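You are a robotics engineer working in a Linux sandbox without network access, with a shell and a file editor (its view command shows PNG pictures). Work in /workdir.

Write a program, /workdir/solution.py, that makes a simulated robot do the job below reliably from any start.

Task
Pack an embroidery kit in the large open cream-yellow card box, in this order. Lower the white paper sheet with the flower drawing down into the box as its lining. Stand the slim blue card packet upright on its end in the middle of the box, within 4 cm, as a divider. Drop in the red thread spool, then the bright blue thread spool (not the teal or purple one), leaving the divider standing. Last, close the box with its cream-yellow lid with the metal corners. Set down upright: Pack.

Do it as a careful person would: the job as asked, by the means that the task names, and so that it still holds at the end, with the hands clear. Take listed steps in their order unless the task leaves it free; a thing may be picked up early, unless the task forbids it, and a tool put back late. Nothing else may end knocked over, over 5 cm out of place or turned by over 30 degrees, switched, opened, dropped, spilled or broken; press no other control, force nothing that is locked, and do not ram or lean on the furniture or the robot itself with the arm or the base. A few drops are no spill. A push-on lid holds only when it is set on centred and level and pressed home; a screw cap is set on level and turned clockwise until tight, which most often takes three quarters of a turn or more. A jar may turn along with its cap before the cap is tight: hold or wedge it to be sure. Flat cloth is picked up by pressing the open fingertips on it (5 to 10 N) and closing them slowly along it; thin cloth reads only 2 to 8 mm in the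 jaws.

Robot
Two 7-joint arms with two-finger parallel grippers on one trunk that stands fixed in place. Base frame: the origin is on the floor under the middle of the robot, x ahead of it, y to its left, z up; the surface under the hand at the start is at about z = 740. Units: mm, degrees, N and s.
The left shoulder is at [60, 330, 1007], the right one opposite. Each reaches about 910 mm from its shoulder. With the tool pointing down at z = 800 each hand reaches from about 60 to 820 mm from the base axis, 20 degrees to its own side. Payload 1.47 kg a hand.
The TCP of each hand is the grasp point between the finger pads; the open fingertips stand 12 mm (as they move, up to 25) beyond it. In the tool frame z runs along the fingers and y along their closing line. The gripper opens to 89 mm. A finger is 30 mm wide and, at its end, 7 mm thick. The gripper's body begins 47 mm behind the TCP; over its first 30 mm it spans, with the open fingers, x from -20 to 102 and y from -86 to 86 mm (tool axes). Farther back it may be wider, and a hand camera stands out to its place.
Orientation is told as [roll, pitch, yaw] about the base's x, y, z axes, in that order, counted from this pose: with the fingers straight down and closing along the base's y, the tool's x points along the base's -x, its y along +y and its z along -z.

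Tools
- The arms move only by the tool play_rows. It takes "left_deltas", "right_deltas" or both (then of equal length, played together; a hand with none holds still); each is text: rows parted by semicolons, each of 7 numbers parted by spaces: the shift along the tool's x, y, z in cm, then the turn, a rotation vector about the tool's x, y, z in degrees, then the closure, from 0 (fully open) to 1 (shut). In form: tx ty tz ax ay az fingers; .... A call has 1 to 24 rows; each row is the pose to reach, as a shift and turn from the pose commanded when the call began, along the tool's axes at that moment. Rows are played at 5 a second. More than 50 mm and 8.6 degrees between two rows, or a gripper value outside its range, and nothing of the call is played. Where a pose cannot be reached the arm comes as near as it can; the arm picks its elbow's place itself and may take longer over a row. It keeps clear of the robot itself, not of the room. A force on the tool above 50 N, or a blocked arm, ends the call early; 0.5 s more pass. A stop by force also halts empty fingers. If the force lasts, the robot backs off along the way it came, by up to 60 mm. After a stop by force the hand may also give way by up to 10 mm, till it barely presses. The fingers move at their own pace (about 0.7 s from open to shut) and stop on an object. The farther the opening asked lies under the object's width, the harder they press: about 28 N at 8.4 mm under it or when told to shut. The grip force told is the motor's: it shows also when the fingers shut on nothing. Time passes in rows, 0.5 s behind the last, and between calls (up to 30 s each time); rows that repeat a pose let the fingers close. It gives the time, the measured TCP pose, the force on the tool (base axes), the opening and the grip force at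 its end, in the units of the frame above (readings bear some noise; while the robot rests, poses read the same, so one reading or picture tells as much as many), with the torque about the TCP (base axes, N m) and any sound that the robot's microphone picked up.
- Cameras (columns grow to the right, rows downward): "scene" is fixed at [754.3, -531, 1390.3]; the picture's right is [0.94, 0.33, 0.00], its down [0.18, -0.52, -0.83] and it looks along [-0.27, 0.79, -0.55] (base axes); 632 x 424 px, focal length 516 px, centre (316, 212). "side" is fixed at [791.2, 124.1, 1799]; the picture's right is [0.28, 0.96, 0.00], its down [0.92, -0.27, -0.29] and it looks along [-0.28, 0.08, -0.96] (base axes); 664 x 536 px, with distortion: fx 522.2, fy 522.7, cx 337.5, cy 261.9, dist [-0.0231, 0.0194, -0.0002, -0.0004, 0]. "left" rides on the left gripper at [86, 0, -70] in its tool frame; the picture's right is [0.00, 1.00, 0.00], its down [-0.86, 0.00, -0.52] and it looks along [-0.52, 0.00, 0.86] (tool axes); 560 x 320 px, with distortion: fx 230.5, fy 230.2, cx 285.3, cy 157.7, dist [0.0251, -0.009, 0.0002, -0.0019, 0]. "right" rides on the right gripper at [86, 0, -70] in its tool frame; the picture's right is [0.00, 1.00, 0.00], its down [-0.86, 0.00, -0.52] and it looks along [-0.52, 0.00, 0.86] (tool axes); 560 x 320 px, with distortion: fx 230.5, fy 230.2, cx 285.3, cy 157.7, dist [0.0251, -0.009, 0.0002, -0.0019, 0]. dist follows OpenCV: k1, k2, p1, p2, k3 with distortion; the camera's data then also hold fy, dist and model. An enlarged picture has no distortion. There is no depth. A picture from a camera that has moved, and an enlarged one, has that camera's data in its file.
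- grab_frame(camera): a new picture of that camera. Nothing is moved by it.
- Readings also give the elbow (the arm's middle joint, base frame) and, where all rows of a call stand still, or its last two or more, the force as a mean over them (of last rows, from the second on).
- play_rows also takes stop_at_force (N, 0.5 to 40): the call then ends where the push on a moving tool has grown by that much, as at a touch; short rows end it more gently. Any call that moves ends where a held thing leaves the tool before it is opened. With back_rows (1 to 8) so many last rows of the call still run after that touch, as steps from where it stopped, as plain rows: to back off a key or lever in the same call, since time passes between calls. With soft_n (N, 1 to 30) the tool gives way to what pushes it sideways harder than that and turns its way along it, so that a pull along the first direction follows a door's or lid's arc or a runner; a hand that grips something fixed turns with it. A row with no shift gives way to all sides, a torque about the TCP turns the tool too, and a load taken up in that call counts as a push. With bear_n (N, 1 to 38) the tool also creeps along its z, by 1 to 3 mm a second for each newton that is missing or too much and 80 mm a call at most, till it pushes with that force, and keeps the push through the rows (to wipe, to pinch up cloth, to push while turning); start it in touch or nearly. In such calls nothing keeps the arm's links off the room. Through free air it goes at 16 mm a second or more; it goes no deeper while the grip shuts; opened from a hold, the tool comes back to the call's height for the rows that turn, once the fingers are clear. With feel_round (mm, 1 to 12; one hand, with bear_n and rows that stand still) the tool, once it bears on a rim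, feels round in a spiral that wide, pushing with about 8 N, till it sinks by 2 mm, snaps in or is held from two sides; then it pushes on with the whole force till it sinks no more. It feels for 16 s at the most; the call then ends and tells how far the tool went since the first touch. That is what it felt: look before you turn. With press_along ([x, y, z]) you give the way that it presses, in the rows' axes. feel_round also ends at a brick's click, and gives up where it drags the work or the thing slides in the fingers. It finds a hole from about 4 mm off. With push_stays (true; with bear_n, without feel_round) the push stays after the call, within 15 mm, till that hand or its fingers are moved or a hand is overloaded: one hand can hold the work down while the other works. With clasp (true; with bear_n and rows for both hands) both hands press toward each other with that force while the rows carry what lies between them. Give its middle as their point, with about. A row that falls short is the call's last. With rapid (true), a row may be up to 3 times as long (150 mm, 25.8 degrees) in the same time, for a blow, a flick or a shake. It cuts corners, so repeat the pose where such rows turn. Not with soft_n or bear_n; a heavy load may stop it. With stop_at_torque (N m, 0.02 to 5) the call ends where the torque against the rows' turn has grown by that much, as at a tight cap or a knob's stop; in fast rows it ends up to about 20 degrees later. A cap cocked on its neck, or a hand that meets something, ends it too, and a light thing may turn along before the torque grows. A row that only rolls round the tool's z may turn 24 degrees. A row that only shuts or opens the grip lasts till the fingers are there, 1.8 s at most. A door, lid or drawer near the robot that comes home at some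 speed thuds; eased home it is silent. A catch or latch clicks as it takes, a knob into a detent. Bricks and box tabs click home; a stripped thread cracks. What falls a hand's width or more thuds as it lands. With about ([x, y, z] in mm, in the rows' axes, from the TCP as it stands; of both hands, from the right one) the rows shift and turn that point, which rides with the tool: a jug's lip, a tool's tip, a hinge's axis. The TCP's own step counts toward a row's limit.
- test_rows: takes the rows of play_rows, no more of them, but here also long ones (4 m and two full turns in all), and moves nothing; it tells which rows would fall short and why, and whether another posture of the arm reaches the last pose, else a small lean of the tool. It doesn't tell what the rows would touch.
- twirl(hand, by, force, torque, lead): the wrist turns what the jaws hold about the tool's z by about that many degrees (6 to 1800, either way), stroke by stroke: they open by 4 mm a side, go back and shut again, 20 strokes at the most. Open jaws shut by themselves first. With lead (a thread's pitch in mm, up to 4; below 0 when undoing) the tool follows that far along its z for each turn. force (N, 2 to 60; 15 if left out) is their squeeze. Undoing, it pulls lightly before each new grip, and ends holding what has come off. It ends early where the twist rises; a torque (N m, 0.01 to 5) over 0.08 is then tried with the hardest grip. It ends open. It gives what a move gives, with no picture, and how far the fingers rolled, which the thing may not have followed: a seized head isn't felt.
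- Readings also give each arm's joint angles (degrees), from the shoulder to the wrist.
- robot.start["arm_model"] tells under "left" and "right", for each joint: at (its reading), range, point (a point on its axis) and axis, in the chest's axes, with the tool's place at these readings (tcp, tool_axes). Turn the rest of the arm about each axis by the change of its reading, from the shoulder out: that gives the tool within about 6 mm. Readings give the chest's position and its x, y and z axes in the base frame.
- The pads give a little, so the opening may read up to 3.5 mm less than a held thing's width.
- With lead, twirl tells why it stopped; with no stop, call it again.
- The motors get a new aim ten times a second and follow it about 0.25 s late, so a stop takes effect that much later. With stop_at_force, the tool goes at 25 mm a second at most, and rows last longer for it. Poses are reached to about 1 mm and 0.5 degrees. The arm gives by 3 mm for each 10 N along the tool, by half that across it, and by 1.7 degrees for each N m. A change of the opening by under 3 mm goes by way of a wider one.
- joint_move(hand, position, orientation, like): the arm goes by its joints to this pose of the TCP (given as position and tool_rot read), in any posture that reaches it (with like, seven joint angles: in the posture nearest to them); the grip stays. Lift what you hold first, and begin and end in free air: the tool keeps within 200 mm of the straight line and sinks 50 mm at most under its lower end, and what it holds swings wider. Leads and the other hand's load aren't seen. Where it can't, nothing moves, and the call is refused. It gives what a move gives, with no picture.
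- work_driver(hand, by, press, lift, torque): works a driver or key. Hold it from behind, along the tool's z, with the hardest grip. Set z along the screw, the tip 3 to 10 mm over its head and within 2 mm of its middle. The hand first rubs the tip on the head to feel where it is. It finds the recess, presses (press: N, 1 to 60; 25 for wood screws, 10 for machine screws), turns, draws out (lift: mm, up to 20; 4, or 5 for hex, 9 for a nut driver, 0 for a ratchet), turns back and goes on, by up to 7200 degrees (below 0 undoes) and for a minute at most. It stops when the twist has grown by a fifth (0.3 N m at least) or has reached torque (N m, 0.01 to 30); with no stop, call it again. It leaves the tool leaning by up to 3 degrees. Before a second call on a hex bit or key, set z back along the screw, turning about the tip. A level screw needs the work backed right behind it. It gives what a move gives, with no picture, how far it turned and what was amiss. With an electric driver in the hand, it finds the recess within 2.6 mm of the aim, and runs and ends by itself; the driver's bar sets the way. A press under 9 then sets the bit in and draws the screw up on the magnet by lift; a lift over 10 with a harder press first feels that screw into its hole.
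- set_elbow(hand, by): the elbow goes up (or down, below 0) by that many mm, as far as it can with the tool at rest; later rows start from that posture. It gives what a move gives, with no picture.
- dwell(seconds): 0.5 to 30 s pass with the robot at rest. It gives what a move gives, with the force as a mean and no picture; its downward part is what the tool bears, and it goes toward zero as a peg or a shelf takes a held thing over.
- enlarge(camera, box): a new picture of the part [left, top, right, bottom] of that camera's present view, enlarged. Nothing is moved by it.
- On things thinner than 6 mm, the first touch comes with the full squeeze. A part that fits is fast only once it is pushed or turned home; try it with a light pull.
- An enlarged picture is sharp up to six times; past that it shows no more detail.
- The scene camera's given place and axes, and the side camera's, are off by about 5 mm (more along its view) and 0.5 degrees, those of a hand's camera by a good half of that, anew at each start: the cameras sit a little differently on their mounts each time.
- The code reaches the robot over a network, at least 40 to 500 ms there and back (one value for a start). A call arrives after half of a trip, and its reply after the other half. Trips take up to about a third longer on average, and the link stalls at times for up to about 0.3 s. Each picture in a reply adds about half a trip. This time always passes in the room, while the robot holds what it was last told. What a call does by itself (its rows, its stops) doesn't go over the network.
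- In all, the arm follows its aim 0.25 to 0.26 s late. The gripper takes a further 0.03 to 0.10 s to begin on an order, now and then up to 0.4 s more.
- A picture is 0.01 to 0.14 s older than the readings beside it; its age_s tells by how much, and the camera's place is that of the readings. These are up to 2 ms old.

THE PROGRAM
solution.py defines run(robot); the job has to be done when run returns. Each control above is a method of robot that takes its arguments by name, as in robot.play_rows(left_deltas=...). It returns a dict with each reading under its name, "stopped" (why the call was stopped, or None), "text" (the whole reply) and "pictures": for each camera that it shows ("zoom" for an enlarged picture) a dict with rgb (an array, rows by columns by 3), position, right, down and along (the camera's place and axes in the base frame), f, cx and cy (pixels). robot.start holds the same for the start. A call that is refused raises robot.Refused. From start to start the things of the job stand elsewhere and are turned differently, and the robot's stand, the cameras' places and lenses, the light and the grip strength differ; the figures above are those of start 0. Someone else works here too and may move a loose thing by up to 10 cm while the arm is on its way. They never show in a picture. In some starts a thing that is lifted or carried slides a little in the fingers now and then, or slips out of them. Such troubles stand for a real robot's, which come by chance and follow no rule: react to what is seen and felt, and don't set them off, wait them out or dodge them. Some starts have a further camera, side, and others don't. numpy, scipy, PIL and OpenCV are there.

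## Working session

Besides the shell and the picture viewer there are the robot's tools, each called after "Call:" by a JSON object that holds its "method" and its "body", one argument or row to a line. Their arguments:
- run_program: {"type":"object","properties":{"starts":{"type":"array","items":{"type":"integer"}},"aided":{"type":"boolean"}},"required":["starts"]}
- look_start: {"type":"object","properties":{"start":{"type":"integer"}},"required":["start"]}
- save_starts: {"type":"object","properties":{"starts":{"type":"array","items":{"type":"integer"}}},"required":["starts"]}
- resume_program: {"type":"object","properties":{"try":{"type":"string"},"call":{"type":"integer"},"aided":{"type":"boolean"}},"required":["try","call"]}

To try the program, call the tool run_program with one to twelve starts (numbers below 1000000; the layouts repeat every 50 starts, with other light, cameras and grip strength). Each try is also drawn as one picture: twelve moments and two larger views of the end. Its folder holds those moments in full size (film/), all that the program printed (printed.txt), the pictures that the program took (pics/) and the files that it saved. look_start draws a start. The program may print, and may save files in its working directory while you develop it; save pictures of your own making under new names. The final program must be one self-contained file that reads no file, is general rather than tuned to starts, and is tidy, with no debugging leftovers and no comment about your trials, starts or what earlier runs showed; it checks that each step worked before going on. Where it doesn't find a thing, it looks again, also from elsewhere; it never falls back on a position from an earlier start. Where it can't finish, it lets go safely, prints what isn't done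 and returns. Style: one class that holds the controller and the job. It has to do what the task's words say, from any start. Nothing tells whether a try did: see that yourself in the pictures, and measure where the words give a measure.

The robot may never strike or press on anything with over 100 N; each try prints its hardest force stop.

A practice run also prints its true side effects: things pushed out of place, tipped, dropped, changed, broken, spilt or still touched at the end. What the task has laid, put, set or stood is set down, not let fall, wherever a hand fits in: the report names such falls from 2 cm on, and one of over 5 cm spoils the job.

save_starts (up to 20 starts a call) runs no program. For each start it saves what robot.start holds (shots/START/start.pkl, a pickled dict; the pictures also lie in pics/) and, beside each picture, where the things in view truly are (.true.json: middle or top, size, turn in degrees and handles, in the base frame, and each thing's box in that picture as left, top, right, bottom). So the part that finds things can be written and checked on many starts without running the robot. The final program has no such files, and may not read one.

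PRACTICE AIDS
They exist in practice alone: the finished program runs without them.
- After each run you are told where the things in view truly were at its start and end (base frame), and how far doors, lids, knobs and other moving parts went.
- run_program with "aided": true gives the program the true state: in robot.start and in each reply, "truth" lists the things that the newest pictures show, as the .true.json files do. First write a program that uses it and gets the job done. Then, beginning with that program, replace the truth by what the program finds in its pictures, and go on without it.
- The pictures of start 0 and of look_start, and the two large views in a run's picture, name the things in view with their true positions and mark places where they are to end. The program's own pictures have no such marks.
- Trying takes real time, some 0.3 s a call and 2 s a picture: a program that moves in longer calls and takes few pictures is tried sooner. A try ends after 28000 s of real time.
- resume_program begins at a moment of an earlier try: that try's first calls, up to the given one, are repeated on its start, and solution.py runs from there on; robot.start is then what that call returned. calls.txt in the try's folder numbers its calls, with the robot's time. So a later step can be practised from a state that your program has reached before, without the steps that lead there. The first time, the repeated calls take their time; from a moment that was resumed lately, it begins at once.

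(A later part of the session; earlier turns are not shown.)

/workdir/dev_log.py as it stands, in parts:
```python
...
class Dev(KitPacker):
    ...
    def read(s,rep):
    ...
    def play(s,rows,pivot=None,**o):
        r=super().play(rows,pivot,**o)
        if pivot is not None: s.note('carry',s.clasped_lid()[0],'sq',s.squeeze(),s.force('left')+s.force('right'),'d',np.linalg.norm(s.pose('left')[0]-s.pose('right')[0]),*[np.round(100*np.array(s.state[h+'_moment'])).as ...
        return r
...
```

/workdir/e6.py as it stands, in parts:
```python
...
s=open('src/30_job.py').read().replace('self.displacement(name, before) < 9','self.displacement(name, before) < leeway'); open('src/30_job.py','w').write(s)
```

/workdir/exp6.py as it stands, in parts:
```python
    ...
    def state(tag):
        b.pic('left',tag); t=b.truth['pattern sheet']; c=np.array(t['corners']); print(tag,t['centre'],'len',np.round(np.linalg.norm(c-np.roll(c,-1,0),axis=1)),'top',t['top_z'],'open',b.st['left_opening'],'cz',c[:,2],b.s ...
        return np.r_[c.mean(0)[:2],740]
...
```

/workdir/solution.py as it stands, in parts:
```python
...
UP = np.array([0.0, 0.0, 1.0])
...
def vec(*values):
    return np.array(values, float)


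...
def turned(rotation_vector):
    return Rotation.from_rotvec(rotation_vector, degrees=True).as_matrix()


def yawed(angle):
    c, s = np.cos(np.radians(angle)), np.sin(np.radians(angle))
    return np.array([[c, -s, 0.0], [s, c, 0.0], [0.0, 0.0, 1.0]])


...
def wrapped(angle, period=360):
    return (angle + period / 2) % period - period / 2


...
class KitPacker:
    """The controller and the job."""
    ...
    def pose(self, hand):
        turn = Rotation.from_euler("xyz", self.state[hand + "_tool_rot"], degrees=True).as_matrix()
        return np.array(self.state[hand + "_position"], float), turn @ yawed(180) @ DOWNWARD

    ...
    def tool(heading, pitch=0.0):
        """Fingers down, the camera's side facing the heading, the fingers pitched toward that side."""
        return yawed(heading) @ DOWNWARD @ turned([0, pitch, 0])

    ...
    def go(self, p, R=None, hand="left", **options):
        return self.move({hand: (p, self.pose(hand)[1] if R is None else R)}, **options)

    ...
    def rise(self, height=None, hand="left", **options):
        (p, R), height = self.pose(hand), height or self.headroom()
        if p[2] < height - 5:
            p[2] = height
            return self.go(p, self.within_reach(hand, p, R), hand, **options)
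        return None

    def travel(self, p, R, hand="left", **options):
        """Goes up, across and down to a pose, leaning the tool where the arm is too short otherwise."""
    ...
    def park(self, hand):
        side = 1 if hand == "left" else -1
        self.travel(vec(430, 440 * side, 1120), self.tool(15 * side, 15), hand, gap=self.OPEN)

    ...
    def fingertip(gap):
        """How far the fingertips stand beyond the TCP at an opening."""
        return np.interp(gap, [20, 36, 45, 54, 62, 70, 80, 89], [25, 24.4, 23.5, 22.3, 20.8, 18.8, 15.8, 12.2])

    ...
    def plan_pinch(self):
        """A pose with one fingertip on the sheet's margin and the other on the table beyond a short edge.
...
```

Call:
{"method": "run_program", "body": {
  "starts": [86,88,56,80,73,38,57,112],
  "aided": true
}}

```text
start 86: the program ran to its end; ended at 46 s after 21 calls; force stops 0; side effects: pattern sheet is still touched; picture: runs/054_start86/film.png
truly, at the start (base frame, mm): pattern sheet middle [480.0, 250.0, 740.0]; cream storage box middle [722.0, 145.0, 802.0], turned 179.0 degrees; bead pack middle [542.0, 538.0, 795.0], turned -124.0 degrees; cream storage box top [722.0, 145.0, 744.0], turned 179.0 degrees; thread spool middle [450.0, 400.0, 755.0], turned -105.0 degrees; thread spool middle [450.0, 480.0, 755.0], turned -105.0 degrees; cream storage box lid middle [430.0, -50.0, 835.0], turned 0.0 degrees; archive box lid middle [430.0, -50.0, 806.0], turned 0.0 degrees; archive box middle [430.0, -50.0, 778.0], turned 0.0 degrees
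truly, at the end (base frame, mm): pattern sheet middle [479.0, 269.0, 754.0]; cream storage box middle [722.0, 145.0, 802.0], turned 179.0 degrees; bead pack middle [542.0, 538.0, 795.0], turned -124.0 degrees; cream storage box top [722.0, 145.0, 744.0], turned 179.0 degrees; thread spool middle [450.0, 400.0, 755.0], turned -105.0 degrees; thread spool middle [450.0, 480.0, 755.0], turned -105.0 degrees; cream storage box lid middle [430.0, -50.0, 835.0], turned 0.0 degrees; lint roller middle [610.0, 660.0, 766.0], turned -85.0 degrees; archive box middle [430.0, -50.0, 778.0], turned 0.0 degrees; archive box lid middle [430.0, -50.0, 806.0], turned 0.0 degrees; embroidery hoop middle [823.0, 452.0, 744.0], turned 40.0 degrees; sponge middle [700.0, 610.0, 756.0]; bobbin middle [915.0, 350.0, 746.0], turned -90.0 degrees
dyaw 1 h 40 open 2.0

start 88: the program ran to its end; ended at 42 s after 22 calls; force stops 0; side effects: pattern sheet is still touched; picture: runs/054_start88/film.png
truly, at the start (base frame, mm): pattern sheet middle [480.0, 250.0, 740.0]; cream storage box middle [740.0, 170.0, 802.0], turned 0.0 degrees; bead pack middle [584.0, 254.0, 795.0], turned 164.0 degrees; cream storage box top [740.0, 170.0, 744.0], turned 0.0 degrees; thread spool middle [450.0, 400.0, 755.0], turned -105.0 degrees; thread spool middle [450.0, 480.0, 755.0], turned -105.0 degrees; cream storage box lid middle [430.0, -50.0, 835.0], turned 0.0 degrees; archive box lid middle [430.0, -50.0, 806.0], turned 0.0 degrees; archive box middle [430.0, -50.0, 778.0], turned 0.0 degrees
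truly, at the end (base frame, mm): pattern sheet middle [480.0, 269.0, 752.0]; cream storage box middle [740.0, 170.0, 802.0], turned 0.0 degrees; bead pack middle [584.0, 254.0, 795.0], turned 164.0 degrees; cream storage box top [740.0, 170.0, 744.0], turned 0.0 degrees; thread spool middle [450.0, 400.0, 755.0], turned -105.0 degrees; thread spool middle [450.0, 480.0, 755.0], turned -105.0 degrees; cream storage box lid middle [430.0, -50.0, 835.0], turned 0.0 degrees; lint roller middle [610.0, 660.0, 766.0], turned -85.0 degrees; archive box middle [430.0, -50.0, 778.0], turned 0.0 degrees; archive box lid middle [430.0, -50.0, 806.0], turned 0.0 degrees; embroidery hoop middle [823.0, 452.0, 744.0], turned 40.0 degrees; sponge middle [700.0, 610.0, 756.0]; bobbin middle [915.0, 350.0, 746.0], turned -90.0 degrees; bobbin middle [925.0, 305.0, 746.0], turned -90.0 degrees
dyaw 1 h 36 open 1.6

start 56: the program ran to its end; ended at 39 s after 21 calls; force stops 0; side effects: pattern sheet is still touched; picture: runs/054_start56/film.png
truly, at the start (base frame, mm): pattern sheet middle [430.0, 250.0, 740.0]; cream storage box middle [710.0, 131.0, 802.0], turned -179.0 degrees; bead pack middle [480.0, 507.0, 795.0], turned -162.0 degrees; cream storage box top [710.0, 131.0, 744.0], turned -179.0 degrees; thread spool middle [400.0, 400.0, 755.0], turned -105.0 degrees; thread spool middle [400.0, 480.0, 755.0], turned -105.0 degrees; cream storage box lid middle [380.0, -50.0, 835.0], turned 0.0 degrees; archive box lid middle [380.0, -50.0, 806.0], turned 0.0 degrees; archive box middle [380.0, -50.0, 778.0], turned 0.0 degrees; lint roller middle [560.0, 660.0, 766.0], turned -85.0 degrees; sponge middle [650.0, 610.0, 756.0]
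truly, at the end (base frame, mm): pattern sheet middle [430.0, 268.0, 751.0]; cream storage box middle [710.0, 131.0, 802.0], turned -179.0 degrees; bead pack middle [480.0, 507.0, 795.0], turned -162.0 degrees; cream storage box top [710.0, 131.0, 744.0], turned -179.0 degrees; thread spool middle [400.0, 400.0, 755.0], turned -105.0 degrees; thread spool middle [400.0, 480.0, 755.0], turned -105.0 degrees; cream storage box lid middle [380.0, -50.0, 835.0], turned 0.0 degrees; lint roller middle [560.0, 660.0, 766.0], turned -85.0 degrees; archive box middle [380.0, -50.0, 778.0], turned 0.0 degrees; archive box lid middle [380.0, -50.0, 806.0], turned 0.0 degrees; embroidery hoop middle [773.0, 452.0, 744.0], turned 40.0 degrees; sponge middle [650.0, 610.0, 756.0]; bobbin middle [865.0, 350.0, 746.0], turned -90.0 degrees
dyaw 1 h 35 open 1.4

start 80: the program ran to its end; ended at 43 s after 22 calls; force stops 0; side effects: pattern sheet is still touched; picture: runs/054_start80/film.png
truly, at the start (base frame, mm): pattern sheet middle [430.0, 200.0, 740.0]; cream storage box middle [690.0, 120.0, 802.0], turned 0.0 degrees; bead pack middle [545.0, 195.0, 795.0], turned 89.0 degrees; cream storage box top [690.0, 120.0, 744.0], turned 0.0 degrees; thread spool middle [400.0, 350.0, 755.0], turned -105.0 degrees; thread spool middle [400.0, 430.0, 755.0], turned -105.0 degrees; cream storage box lid middle [380.0, -100.0, 835.0], turned 0.0 degrees; archive box lid middle [380.0, -100.0, 806.0], turned 0.0 degrees; archive box middle [380.0, -100.0, 778.0], turned 0.0 degrees
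truly, at the end (base frame, mm): pattern sheet middle [429.0, 218.0, 750.0]; cream storage box middle [690.0, 120.0, 802.0], turned 0.0 degrees; bead pack middle [545.0, 195.0, 795.0], turned 89.0 degrees; cream storage box top [690.0, 120.0, 744.0], turned 0.0 degrees; thread spool middle [400.0, 350.0, 755.0], turned -105.0 degrees; thread spool middle [400.0, 430.0, 755.0], turned -105.0 degrees; cream storage box lid middle [380.0, -100.0, 835.0], turned 0.0 degrees; lint roller middle [560.0, 610.0, 766.0], turned -85.0 degrees; archive box middle [380.0, -100.0, 778.0], turned 0.0 degrees; archive box lid middle [380.0, -100.0, 806.0], turned 0.0 degrees; embroidery hoop middle [773.0, 402.0, 744.0], turned 40.0 degrees; sponge middle [650.0, 560.0, 756.0]; bobbin middle [865.0, 300.0, 746.0], turned -90.0 degrees
dyaw 1 h 35 open 1.9

start 73: the program ran to its end; ended at 47 s after 22 calls; force stops 0; side effects: pattern sheet is still touched; picture: runs/054_start73/film.png
truly, at the start (base frame, mm): pattern sheet middle [380.0, 300.0, 740.0]; cream storage box middle [639.0, 251.0, 802.0], turned 88.0 degrees; bead pack middle [302.0, 361.0, 795.0], turned 106.0 degrees; cream storage box top [639.0, 251.0, 744.0], turned 88.0 degrees; thread spool middle [350.0, 450.0, 755.0], turned -105.0 degrees; thread spool middle [350.0, 530.0, 755.0], turned -105.0 degrees; cream storage box lid middle [330.0, 0.0, 835.0], turned 0.0 degrees; archive box lid middle [330.0, 0.0, 806.0], turned 0.0 degrees; lint roller middle [510.0, 710.0, 766.0], turned -85.0 degrees; archive box middle [330.0, 0.0, 778.0], turned 0.0 degrees; sponge middle [600.0, 660.0, 756.0]
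truly, at the end (base frame, mm): pattern sheet middle [380.0, 282.0, 750.0]; cream storage box middle [639.0, 251.0, 802.0], turned 88.0 degrees; bead pack middle [302.0, 361.0, 795.0], turned 106.0 degrees; cream storage box top [639.0, 251.0, 744.0], turned 88.0 degrees; thread spool middle [350.0, 450.0, 755.0], turned -105.0 degrees; thread spool middle [350.0, 530.0, 755.0], turned -105.0 degrees; cream storage box lid middle [330.0, 0.0, 835.0], turned 0.0 degrees; archive box middle [330.0, 0.0, 778.0], turned 0.0 degrees; archive box lid middle [330.0, 0.0, 806.0], turned 0.0 degrees; embroidery hoop middle [723.0, 503.0, 744.0], turned 40.0 degrees; lint roller middle [510.0, 710.0, 766.0], turned -85.0 degrees
dyaw 1 h 35 open 1.6

start 38: the program ran to its end; ended at 34 s after 21 calls; force stops 0; side effects: pattern sheet is still touched; picture: runs/054_start38/film.png
truly, at the start (base frame, mm): pattern sheet middle [480.0, 250.0, 740.0]; cream storage box middle [740.0, 170.0, 802.0], turned 0.0 degrees; bead pack middle [584.0, 254.0, 795.0], turned 164.0 degrees; cream storage box top [740.0, 170.0, 744.0], turned 0.0 degrees; thread spool middle [450.0, 400.0, 755.0], turned -105.0 degrees; thread spool middle [450.0, 480.0, 755.0], turned -105.0 degrees; cream storage box lid middle [430.0, -50.0, 835.0], turned 0.0 degrees; archive box lid middle [430.0, -50.0, 806.0], turned 0.0 degrees; archive box middle [430.0, -50.0, 778.0], turned 0.0 degrees
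truly, at the end (base frame, mm): pattern sheet middle [480.0, 270.0, 749.0]; cream storage box middle [740.0, 170.0, 802.0], turned 0.0 degrees; bead pack middle [584.0, 254.0, 795.0], turned 164.0 degrees; cream storage box top [740.0, 170.0, 744.0], turned 0.0 degrees; thread spool middle [450.0, 400.0, 755.0], turned -105.0 degrees; thread spool middle [450.0, 480.0, 755.0], turned -105.0 degrees; cream storage box lid middle [430.0, -50.0, 835.0], turned 0.0 degrees; lint roller middle [610.0, 660.0, 766.0], turned -85.0 degrees; archive box middle [430.0, -50.0, 778.0], turned 0.0 degrees; archive box lid middle [430.0, -50.0, 806.0], turned 0.0 degrees; embroidery hoop middle [823.0, 452.0, 744.0], turned 40.0 degrees; sponge middle [700.0, 610.0, 756.0]; bobbin middle [915.0, 350.0, 746.0], turned -90.0 degrees
dyaw 1 h 34 open 1.5

start 57: the program ran to its end; ended at 38 s after 21 calls; force stops 0; side effects: pattern sheet is still touched; picture: runs/054_start57/film.png
truly, at the start (base frame, mm): pattern sheet middle [480.0, 250.0, 740.0]; cream storage box middle [740.0, 170.0, 802.0], turned 0.0 degrees; bead pack middle [561.0, 188.0, 795.0], turned -39.0 degrees; cream storage box top [740.0, 170.0, 744.0], turned 0.0 degrees; thread spool middle [450.0, 400.0, 755.0], turned -105.0 degrees; thread spool middle [450.0, 480.0, 755.0], turned -105.0 degrees; cream storage box lid middle [430.0, -50.0, 835.0], turned 0.0 degrees; archive box lid middle [430.0, -50.0, 806.0], turned 0.0 degrees; archive box middle [430.0, -50.0, 778.0], turned 0.0 degrees; lint roller middle [610.0, 660.0, 766.0], turned -85.0 degrees
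truly, at the end (base frame, mm): pattern sheet middle [480.0, 269.0, 751.0]; cream storage box middle [740.0, 170.0, 802.0], turned 0.0 degrees; bead pack middle [561.0, 188.0, 795.0], turned -39.0 degrees; cream storage box top [740.0, 170.0, 744.0], turned 0.0 degrees; thread spool middle [450.0, 400.0, 755.0], turned -105.0 degrees; thread spool middle [450.0, 480.0, 755.0], turned -105.0 degrees; cream storage box lid middle [430.0, -50.0, 835.0], turned 0.0 degrees; lint roller middle [610.0, 660.0, 766.0], turned -85.0 degrees; archive box middle [430.0, -50.0, 778.0], turned 0.0 degrees; archive box lid middle [430.0, -50.0, 806.0], turned 0.0 degrees; embroidery hoop middle [823.0, 453.0, 744.0], turned 40.0 degrees; sponge middle [700.0, 610.0, 756.0]; bobbin middle [915.0, 350.0, 746.0], turned -90.0 degrees
dyaw 1 h 34 open 1.6

start 112: the program ran to its end; ended at 41 s after 21 calls; force stops 0; side effects: pattern sheet is still touched; picture: runs/054_start112/film.png
truly, at the start (base frame, mm): pattern sheet middle [430.0, 250.0, 740.0]; cream storage box middle [690.0, 170.0, 802.0], turned 0.0 degrees; bead pack middle [565.0, 494.0, 795.0], turned -44.0 degrees; cream storage box top [690.0, 170.0, 744.0], turned 0.0 degrees; thread spool middle [400.0, 400.0, 755.0], turned -105.0 degrees; thread spool middle [400.0, 480.0, 755.0], turned -105.0 degrees; cream storage box lid middle [380.0, -50.0, 835.0], turned 0.0 degrees; archive box lid middle [380.0, -50.0, 806.0], turned 0.0 degrees; lint roller middle [560.0, 660.0, 766.0], turned -85.0 degrees; archive box middle [380.0, -50.0, 778.0], turned 0.0 degrees
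truly, at the end (base frame, mm): pattern sheet middle [429.0, 270.0, 750.0]; cream storage box middle [690.0, 170.0, 802.0], turned 0.0 degrees; bead pack middle [565.0, 494.0, 795.0], turned -44.0 degrees; cream storage box top [690.0, 170.0, 744.0], turned 0.0 degrees; thread spool middle [400.0, 400.0, 755.0], turned -105.0 degrees; thread spool middle [400.0, 480.0, 755.0], turned -105.0 degrees; cream storage box lid middle [380.0, -50.0, 835.0], turned 0.0 degrees; lint roller middle [560.0, 660.0, 766.0], turned -85.0 degrees; archive box middle [380.0, -50.0, 778.0], turned 0.0 degrees; archive box lid middle [380.0, -50.0, 806.0], turned 0.0 degrees; embroidery hoop middle [773.0, 452.0, 744.0], turned 40.0 degrees; sponge middle [650.0, 610.0, 756.0]; bobbin middle [865.0, 350.0, 746.0], turned -90.0 degrees; bobbin middle [875.0, 305.0, 746.0], turned -90.0 degrees
dyaw 1 h 35 open 1.5
```

```bash
cd /workdir; for s in 86 88 56; do grep " ST " runs/054_start$s/log.txt | sed 's/  */ /g'; echo; done; python - <<'E'
import cv2,numpy as np,glob
rows=[np.hstack([cv2.imread(f) for f in sorted(glob.glob('runs/054_start%d/z_*.png'%s))]) for s in (86,88,56)]
cv2.imwrite('m.png',np.vstack(rows))
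E
```

```text
 24.2 #8 ST press open 67.0 gf 2.0 p [ 0.6 -0.5 -0.9] F [-1. -0.4 8.4] M [-11 6 -4] C [ 52 -135 0] [54 14 0] [-50 16 0] [ -53 -132 0] top 1.0
 26.1 #9 ST 0 open 55.6 gf 2.0 p [ 1.8 -1.1 1.7] F [ 0.9 -0.6 8.8] M [-24 -1 2] C [ 53 -129 0] [56 19 0] [-48 21 0] [ -52 -126 0] top 1.0
 28.8 #11 ST 3 open 41.2 gf 2.7 p [ 1.9 -1.6 3.9] F [-0.1 -3. 8.9] M [-18 -4 -2] C [ 44 -122 34] [38 21 25] [-40 27 15] [ -60 -114 23] top 34.0
 31.0 #13 ST 6 open 30.5 gf 0.9 p [ 1.5 -0.7 5.2] F [ 0. -1.3 7.9] M [-16 3 -1] C [29 20 1] [-27 28 0] [-72 -98 25] [ 30 -117 40] top 40.0
 33.3 #15 ST 9 open 17.3 gf 2.2 p [ 2. -0.3 5.7] F [ 0.6 -1.6 7.7] M [-9 2 0] C [34 5 8] [-40 22 9] [-81 -84 17] [ 17 -118 33] top 33.0
 36.1 #17 ST 12 open 7.7 gf 9.1 p [ 1.1 -0.4 5.1] F [-1. -0.3 7.9] M [-9 -4 -4] C [34 4 7] [-42 16 5] [-65 -98 16] [ 32 -109 47] top 47.0
 43.3 #19 ST 15 open 2.6 gf 10.9 p [ 1.2 -0.9 4.8] F [-0.3 -1.6 7.5] M [-6 -1 -1] C [ 57 -83 61] [24 13 0] [-44 9 4] [ -44 -102 40] top 61.0
 45.9 #21 ST up open 2.0 gf 9.8 p [-0.4 0. 20.6] F [-0.5 -0.6 0.4] M [-1 -4 -3] C [ 54 -106 24] [22 13 15] [-45 10 20] [ -47 -106 0] top 40.0

 23.6 #9 ST press open 67.0 gf 2.7 p [ 2.1 0.1 -0.8] F [-1.8 0.4 8.7] M [-5 3 -3] C [ 54 -134 0] [53 14 0] [-51 14 0] [ -51 -134 0] top 1.0
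 24.9 #10 ST 0 open 54.8 gf 1.9 p [ 3.1 -0.2 1.6] F [-0.4 -0.3 7.5] M [-19 4 2] C [ 54 -128 0] [55 20 0] [-50 20 0] [ -50 -128 0] top 1.0
 26.8 #12 ST 3 open 43.1 gf 1.6 p [ 3.3 -0.8 3.7] F [ 0.2 -0.6 7. ] M [-23 2 3] C [ 54 -125 0] [54 22 6] [-49 24 7] [ -51 -123 0] top 8.0
 28.7 #14 ST 6 open 30.4 gf 1.5 p [ 3.1 -1.2 4.7] F [ 0.3 -1. 7.4] M [-20 3 4] C [ 54 -119 0] [50 22 13] [-45 28 11] [ -51 -118 0] top 15.0
 30.6 #16 ST 9 open 19.1 gf 1.1 p [ 2.8 -1. 5.1] F [-0.5 -1.4 8. ] M [-11 6 1] C [ 53 -114 0] [47 20 14] [-39 29 7] [ -52 -112 0] top 18.0
 32.9 #18 ST 12 open 9.1 gf 3.3 p [ 3.2 -1.2 5. ] F [-0.6 -2.2 7.6] M [-12 4 -1] C [ 54 -108 0] [55 3 1] [-37 24 11] [ -51 -106 2] top 26.0
 39.6 #20 ST 15 open 4.3 gf 5.9 p [2.9 0.3 5. ] F [-0.3 1.6 8.6] M [-2 7 -1] C [ 53 -109 12] [45 16 15] [-40 22 4] [ -49 -105 25] top 27.0
 41.7 #22 ST up open 1.6 gf 27.8 p [ 1.5 -0.1 21.5] F [-1. 0.8 -0.2] M [0 0 1] C [ 55 -108 0] [44 16 29] [-47 16 17] [ -51 -109 0] top 36.0

 22.2 #8 ST press open 66.8 gf 2.3 p [ 1.4 -0.7 -1. ] F [-1. -0.6 7. ] M [-24 -1 -3] C [ 54 -133 0] [53 15 0] [-51 15 0] [ -51 -133 0] top 1.0
 23.4 #9 ST 0 open 55.6 gf 1.9 p [ 2.5 -0.9 1.3] F [0.4 0.3 6.5] M [-14 1 4] C [ 56 -126 0] [55 22 0] [-50 21 0] [ -49 -127 0] top 1.0
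 25.4 #11 ST 3 open 43.1 gf 1.3 p [ 2.8 -0.6 3.5] F [ 1.6 -1.4 8.6] M [-24 -4 6] C [ 55 -122 0] [54 24 9] [-48 26 8] [ -49 -121 0] top 10.0
 27.2 #13 ST 6 open 31.1 gf 1.9 p [ 2.4 -1.1 4.9] F [ 1.6 -1. 8.7] M [-14 -1 3] C [ 55 -118 0] [50 23 13] [-44 28 11] [ -50 -117 0] top 15.0
 29.3 #15 ST 9 open 19.2 gf 1.4 p [ 2.2 -1.1 5.3] F [-0.4 -2.1 8.8] M [-13 2 0] C [ 54 -112 0] [47 21 14] [-38 30 8] [ -51 -111 0] top 18.0
 31.2 #17 ST 12 open 6.2 gf 6.2 p [1.6 0.2 5.1] F [-1. 0.7 8.7] M [-5 5 -4] C [ 54 -107 12] [45 16 16] [-39 24 7] [ -49 -104 26] top 28.0
 37.4 #19 ST 15 open 6.2 gf 6.1 p [1.6 0.2 5.1] F [-1.8 1.1 7. ] M [-5 3 -2] C [ 54 -107 12] [45 16 16] [-39 24 7] [ -49 -104 27] top 29.0
 39.3 #21 ST up open 1.4 gf 26.3 p [ 0.2 -0.5 20.8] F [-0.3 -0.7 0.3] M [ 1 0 -1] C [ 55 -108 0] [43 16 28] [-47 15 16] [ -50 -110 0] top 35.0
```

View /workdir/m.png

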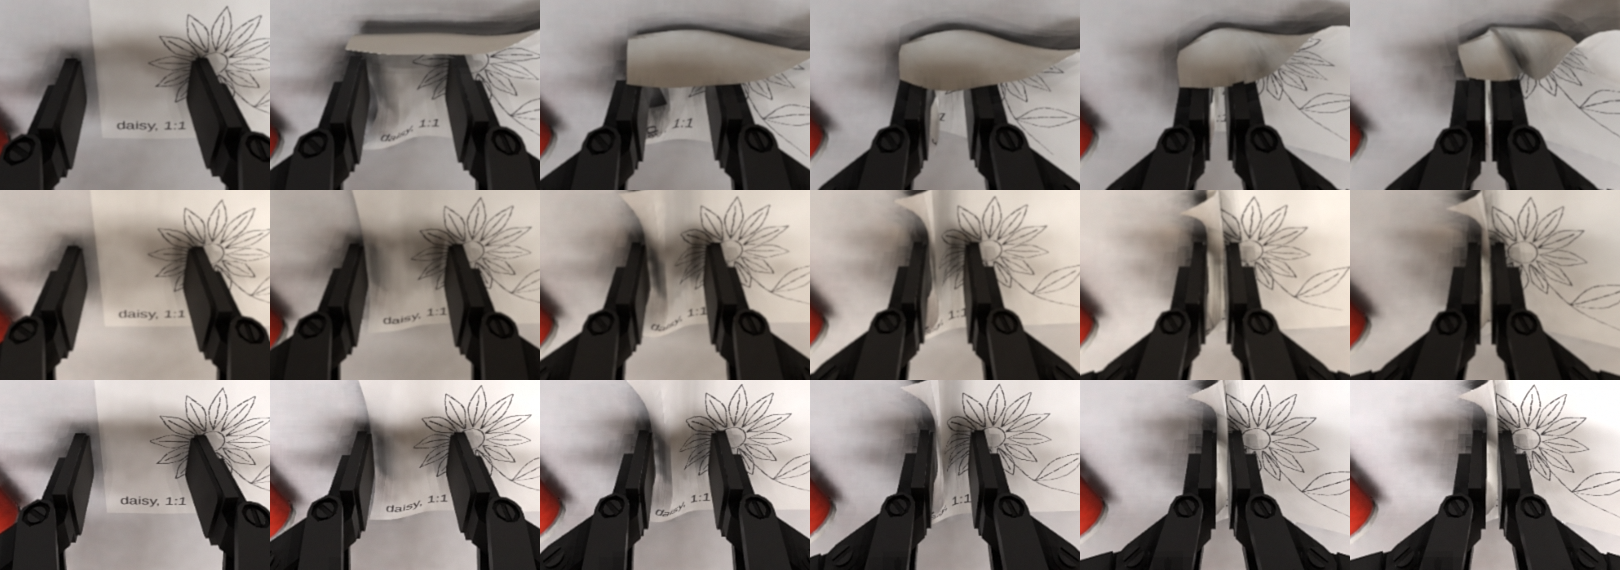

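```bash
cd /workdir; cat > x16.py <<'E'

class Exp(Dev):
    def trial(s,grasp,roll,force=8,shift=0):
        # roll>0: outer finger lower
        R0=grasp.R@turned([roll*grasp.side*-1,0,0]); outer=-grasp.side*R0[:,1]
        assert roll==0 or np.sign(-outer[2])==np.sign(roll),(outer,roll)
        s.go(grasp.p+UP*12,R0,gap=grasp.gap); s.go(grasp.p - UP * 13, R0, step=3, stop_at_force=3)
        p, R = s.pose("left")
        s.play({"left": [(p, R, grasp.gap)] * 2}, bear_n=force); M0=np.array(s.state['left_moment'])@R[:,0]*grasp.side
        p, R = s.pose("left")
        s.play({"left": [(p + UP * (s.fingertip(gap) - s.fingertip(grasp.gap)), R, gap) for gap in np.arange(grasp.gap-3.5,40,-3.5)]}, bear_n=force)
        M=np.array(s.state['left_moment'])@R[:,0]*grasp.side; h=s.raw['sheet']['top_z']-740
        p, R = s.pose("left")
        s.play({"left": [(p + UP * 3*k, R, g) for k,g in zip((0,1,2,4,7),(44,48,52,56,60))]})
        print('r%+.1f M%d/%d h%d>%d'%(roll,100*M0,100*M,h,s.raw['sheet']['top_z']-740),end=' | ')
def run(robot):
    d=Exp(robot); d.park('right'); d.attempts['sheet']=1
    for n,t in d.truth.items(): d.things[n]=Record(p=t.p.copy(),R=t.R,yaw=t.yaw)
    k=int(d.truth['packet'].p.sum())
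    for i in range(6):
        t=d.truth['sheet']; yaw=4+wrapped(t.yaw-4,90); d.things['sheet']=Record(p=vec(*t.p[:2],740),R=yawed(yaw),yaw=yaw)
        try: g=d.plan_pinch()
        except RuntimeError: break
        if i==0: d.travel(vec(*g.p[:2],800),g.R,gap=g.gap)
        elif (d.pose('left')[1].T@g.R).trace()<2.7: d.travel(vec(*g.p[:2],800),g.R,gap=g.gap)
        d.trial(g,(-1,0,1)[(i+k)%3])
    d.rise()
E
cat src/*.py dev_log.py x16.py > solution.py; python - <<'E'
exec(open('/workdir/solution.py').read())
R=KitPacker.tool(4)
for side in (1,-1):
    R0=R@turned([1*side*-1,0,0]); print(-side*R0[:,1])
E
```

```text
[-0.06974585  0.99741212 -0.01745241]
[ 0.06974585 -0.99741212 -0.01745241]
```

Call:
{"method": "run_program", "body": {
  "starts": [86,88,56,80,57,112],
  "aided": true
}}

```text
start 86: the program ran to its end; ended at 84 s after 35 calls; force stops 0; side effects: none; picture: runs/055_start86/film.png
truly, at the start (base frame, mm): pattern sheet middle [480.0, 250.0, 740.0]; cream storage box middle [722.0, 145.0, 802.0], turned 179.0 degrees; bead pack middle [542.0, 538.0, 795.0], turned -124.0 degrees; cream storage box top [722.0, 145.0, 744.0], turned 179.0 degrees; thread spool middle [450.0, 400.0, 755.0], turned -105.0 degrees; thread spool middle [450.0, 480.0, 755.0], turned -105.0 degrees; cream storage box lid middle [430.0, -50.0, 835.0], turned 0.0 degrees; archive box lid middle [430.0, -50.0, 806.0], turned 0.0 degrees; archive box middle [430.0, -50.0, 778.0], turned 0.0 degrees
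truly, at the end (base frame, mm): pattern sheet middle [481.0, 266.0, 742.0]; cream storage box middle [722.0, 145.0, 802.0], turned 179.0 degrees; bead pack middle [542.0, 538.0, 795.0], turned -124.0 degrees; cream storage box top [722.0, 145.0, 744.0], turned 179.0 degrees; thread spool middle [450.0, 400.0, 755.0], turned -105.0 degrees; thread spool middle [450.0, 480.0, 755.0], turned -105.0 degrees; cream storage box lid middle [430.0, -50.0, 835.0], turned 0.0 degrees; archive box lid middle [430.0, -50.0, 806.0], turned 0.0 degrees; archive box middle [430.0, -50.0, 778.0], turned 0.0 degrees
r-1.0 M-27/2 h14>6 | r+0.0 M-16/-21 h12>6 | r+1.0 M2/7 h12>6 | r-1.0 M-30/-13 h14>6 | r+0.0 M-12/-21 h10>6 | r+1.0 M-6/-15 h10>6 |

start 88: the program ran to its end; ended at 88 s after 39 calls; force stops 0; side effects: none; picture: runs/055_start88/film.png
truly, at the start (base frame, mm): pattern sheet middle [480.0, 250.0, 740.0]; cream storage box middle [740.0, 170.0, 802.0], turned 0.0 degrees; bead pack middle [584.0, 254.0, 795.0], turned 164.0 degrees; cream storage box top [740.0, 170.0, 744.0], turned 0.0 degrees; thread spool middle [450.0, 400.0, 755.0], turned -105.0 degrees; thread spool middle [450.0, 480.0, 755.0], turned -105.0 degrees; cream storage box lid middle [430.0, -50.0, 835.0], turned 0.0 degrees; archive box lid middle [430.0, -50.0, 806.0], turned 0.0 degrees; archive box middle [430.0, -50.0, 778.0], turned 0.0 degrees
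truly, at the end (base frame, mm): pattern sheet middle [483.0, 266.0, 742.0]; cream storage box middle [740.0, 170.0, 802.0], turned 0.0 degrees; bead pack middle [584.0, 254.0, 795.0], turned 164.0 degrees; cream storage box top [740.0, 170.0, 744.0], turned 0.0 degrees; thread spool middle [450.0, 400.0, 755.0], turned -105.0 degrees; thread spool middle [450.0, 480.0, 755.0], turned -105.0 degrees; cream storage box lid middle [430.0, -50.0, 835.0], turned 0.0 degrees; archive box lid middle [430.0, -50.0, 806.0], turned 0.0 degrees; archive box middle [430.0, -50.0, 778.0], turned 0.0 degrees
r+0.0 M-14/-23 h9>1 | r+1.0 M8/0 h10>1 | r-1.0 M-26/-7 h13>4 | r+0.0 M-8/-22 h10>4 | r+1.0 M6/-2 h10>4 | r-1.0 M-35/-17 h14>5 |

start 56: the program ran to its end; ended at 75 s after 35 calls; force stops 0; side effects: none; picture: runs/055_start56/film.png
truly, at the start (base frame, mm): pattern sheet middle [430.0, 250.0, 740.0]; cream storage box middle [710.0, 131.0, 802.0], turned -179.0 degrees; bead pack middle [480.0, 507.0, 795.0], turned -162.0 degrees; cream storage box top [710.0, 131.0, 744.0], turned -179.0 degrees; thread spool middle [400.0, 400.0, 755.0], turned -105.0 degrees; thread spool middle [400.0, 480.0, 755.0], turned -105.0 degrees; cream storage box lid middle [380.0, -50.0, 835.0], turned 0.0 degrees; archive box lid middle [380.0, -50.0, 806.0], turned 0.0 degrees; archive box middle [380.0, -50.0, 778.0], turned 0.0 degrees; lint roller middle [560.0, 660.0, 766.0], turned -85.0 degrees; sponge middle [650.0, 610.0, 756.0]
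truly, at the end (base frame, mm): pattern sheet middle [430.0, 269.0, 742.0]; cream storage box middle [710.0, 131.0, 802.0], turned -179.0 degrees; bead pack middle [480.0, 507.0, 795.0], turned -162.0 degrees; cream storage box top [710.0, 131.0, 744.0], turned -179.0 degrees; thread spool middle [400.0, 400.0, 755.0], turned -105.0 degrees; thread spool middle [400.0, 480.0, 755.0], turned -105.0 degrees; cream storage box lid middle [380.0, -50.0, 835.0], turned 0.0 degrees; lint roller middle [560.0, 660.0, 766.0], turned -85.0 degrees; archive box lid middle [380.0, -50.0, 806.0], turned 0.0 degrees; archive box middle [380.0, -50.0, 778.0], turned 0.0 degrees; sponge middle [650.0, 610.0, 756.0]
r-1.0 M-30/-5 h13>3 | r+0.0 M-26/-7 h11>7 | r+1.0 M7/-5 h27>6 | r-1.0 M-27/3 h13>6 | r+0.0 M-21/-20 h9>6 | r+1.0 M5/0 h10>6 |

start 80: the program ran to its end; ended at 101 s after 46 calls; force stops 0; side effects: none; picture: runs/055_start80/film.png
truly, at the start (base frame, mm): pattern sheet middle [430.0, 200.0, 740.0]; cream storage box middle [690.0, 120.0, 802.0], turned 0.0 degrees; bead pack middle [545.0, 195.0, 795.0], turned 89.0 degrees; cream storage box top [690.0, 120.0, 744.0], turned 0.0 degrees; thread spool middle [400.0, 350.0, 755.0], turned -105.0 degrees; thread spool middle [400.0, 430.0, 755.0], turned -105.0 degrees; cream storage box lid middle [380.0, -100.0, 835.0], turned 0.0 degrees; archive box lid middle [380.0, -100.0, 806.0], turned 0.0 degrees; archive box middle [380.0, -100.0, 778.0], turned 0.0 degrees
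truly, at the end (base frame, mm): pattern sheet middle [434.0, 216.0, 741.0]; cream storage box middle [690.0, 120.0, 802.0], turned 0.0 degrees; bead pack middle [545.0, 195.0, 795.0], turned 89.0 degrees; cream storage box top [690.0, 120.0, 744.0], turned 0.0 degrees; thread spool middle [400.0, 350.0, 755.0], turned -105.0 degrees; thread spool middle [400.0, 430.0, 755.0], turned -105.0 degrees; cream storage box lid middle [380.0, -100.0, 835.0], turned 0.0 degrees; archive box lid middle [380.0, -100.0, 806.0], turned 0.0 degrees; archive box middle [380.0, -100.0, 778.0], turned 0.0 degrees
r+1.0 M18/10 h11>1 | r-1.0 M-26/-1 h13>5 | r+0.0 M-9/-23 h10>5 | r+1.0 M-12/-10 h27>5 | r-1.0 M-26/-19 h13>5 | r+0.0 M-23/-27 h8>5 |

start 57: the program ran to its end; ended at 72 s after 35 calls; force stops 0; side effects: none; picture: runs/055_start57/film.png
truly, at the start (base frame, mm): pattern sheet middle [480.0, 250.0, 740.0]; cream storage box middle [740.0, 170.0, 802.0], turned 0.0 degrees; bead pack middle [561.0, 188.0, 795.0], turned -39.0 degrees; cream storage box top [740.0, 170.0, 744.0], turned 0.0 degrees; thread spool middle [450.0, 400.0, 755.0], turned -105.0 degrees; thread spool middle [450.0, 480.0, 755.0], turned -105.0 degrees; cream storage box lid middle [430.0, -50.0, 835.0], turned 0.0 degrees; archive box lid middle [430.0, -50.0, 806.0], turned 0.0 degrees; archive box middle [430.0, -50.0, 778.0], turned 0.0 degrees; lint roller middle [610.0, 660.0, 766.0], turned -85.0 degrees
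truly, at the end (base frame, mm): pattern sheet middle [480.0, 275.0, 741.0]; cream storage box middle [740.0, 170.0, 802.0], turned 0.0 degrees; bead pack middle [562.0, 187.0, 795.0], turned -37.0 degrees; cream storage box top [740.0, 170.0, 744.0], turned 0.0 degrees; thread spool middle [450.0, 400.0, 755.0], turned -105.0 degrees; thread spool middle [450.0, 480.0, 755.0], turned -105.0 degrees; cream storage box lid middle [430.0, -50.0, 835.0], turned 0.0 degrees; lint roller middle [610.0, 660.0, 766.0], turned -85.0 degrees; archive box lid middle [430.0, -50.0, 806.0], turned 0.0 degrees; sponge middle [700.0, 610.0, 756.0]; embroidery hoop middle [823.0, 453.0, 744.0], turned 40.0 degrees; archive box middle [430.0, -50.0, 778.0], turned 0.0 degrees
r+1.0 M3/-8 h10>1 | r-1.0 M-26/-16 h12>1 | r+0.0 M-14/-22 h8>3 | r+1.0 M5/2 h10>3 | r-1.0 M-30/-22 h10>3 | r+0.0 M-12/-25 h9>3 |

start 112: the program ran to its end; ended at 83 s after 35 calls; force stops 0; side effects: none; picture: runs/055_start112/film.png
truly, at the start (base frame, mm): pattern sheet middle [430.0, 250.0, 740.0]; cream storage box middle [690.0, 170.0, 802.0], turned 0.0 degrees; bead pack middle [565.0, 494.0, 795.0], turned -44.0 degrees; cream storage box top [690.0, 170.0, 744.0], turned 0.0 degrees; thread spool middle [400.0, 400.0, 755.0], turned -105.0 degrees; thread spool middle [400.0, 480.0, 755.0], turned -105.0 degrees; cream storage box lid middle [380.0, -50.0, 835.0], turned 0.0 degrees; archive box lid middle [380.0, -50.0, 806.0], turned 0.0 degrees; lint roller middle [560.0, 660.0, 766.0], turned -85.0 degrees; archive box middle [380.0, -50.0, 778.0], turned 0.0 degrees
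truly, at the end (base frame, mm): pattern sheet middle [435.0, 260.0, 741.0]; cream storage box middle [690.0, 170.0, 802.0], turned 0.0 degrees; bead pack middle [565.0, 494.0, 795.0], turned -44.0 degrees; cream storage box top [690.0, 170.0, 744.0], turned 0.0 degrees; thread spool middle [400.0, 400.0, 755.0], turned -105.0 degrees; thread spool middle [400.0, 480.0, 755.0], turned -105.0 degrees; cream storage box lid middle [380.0, -50.0, 835.0], turned 0.0 degrees; archive box lid middle [380.0, -50.0, 806.0], turned 0.0 degrees; archive box middle [380.0, -50.0, 778.0], turned 0.0 degrees
r-1.0 M-25/-2 h13>4 | r+0.0 M-17/-22 h9>4 | r+1.0 M2/-2 h11>4 | r-1.0 M-31/-19 h13>4 | r+0.0 M-23/-24 h11>4 | r+1.0 M0/-5 h11>4 |
```

```bash
cd /workdir; sed -i 's/range(6):/range(12):/; s/(-1,0,1)\[(i+k)%3\]/(-1.8,-0.9,0,1.5)[(i+k)%4]/; s/print(.r%+.1f M/s.note("RES","r%+.1f M/; s/h%d>%d.%(roll/h%d>%d"%(roll/; s/,end=. | .)/)/' x16.py; grep RES x16.py; cat src/*.py dev_log.py x16.py > solution.py; python -c "import ast;ast.parse(open('solution.py').read())"
```

```text
        s.note("RES","r%+.1f M%d/%d h%d>%d"%(roll,100*M0,100*M,h,s.raw['sheet']['top_z']-740))
```

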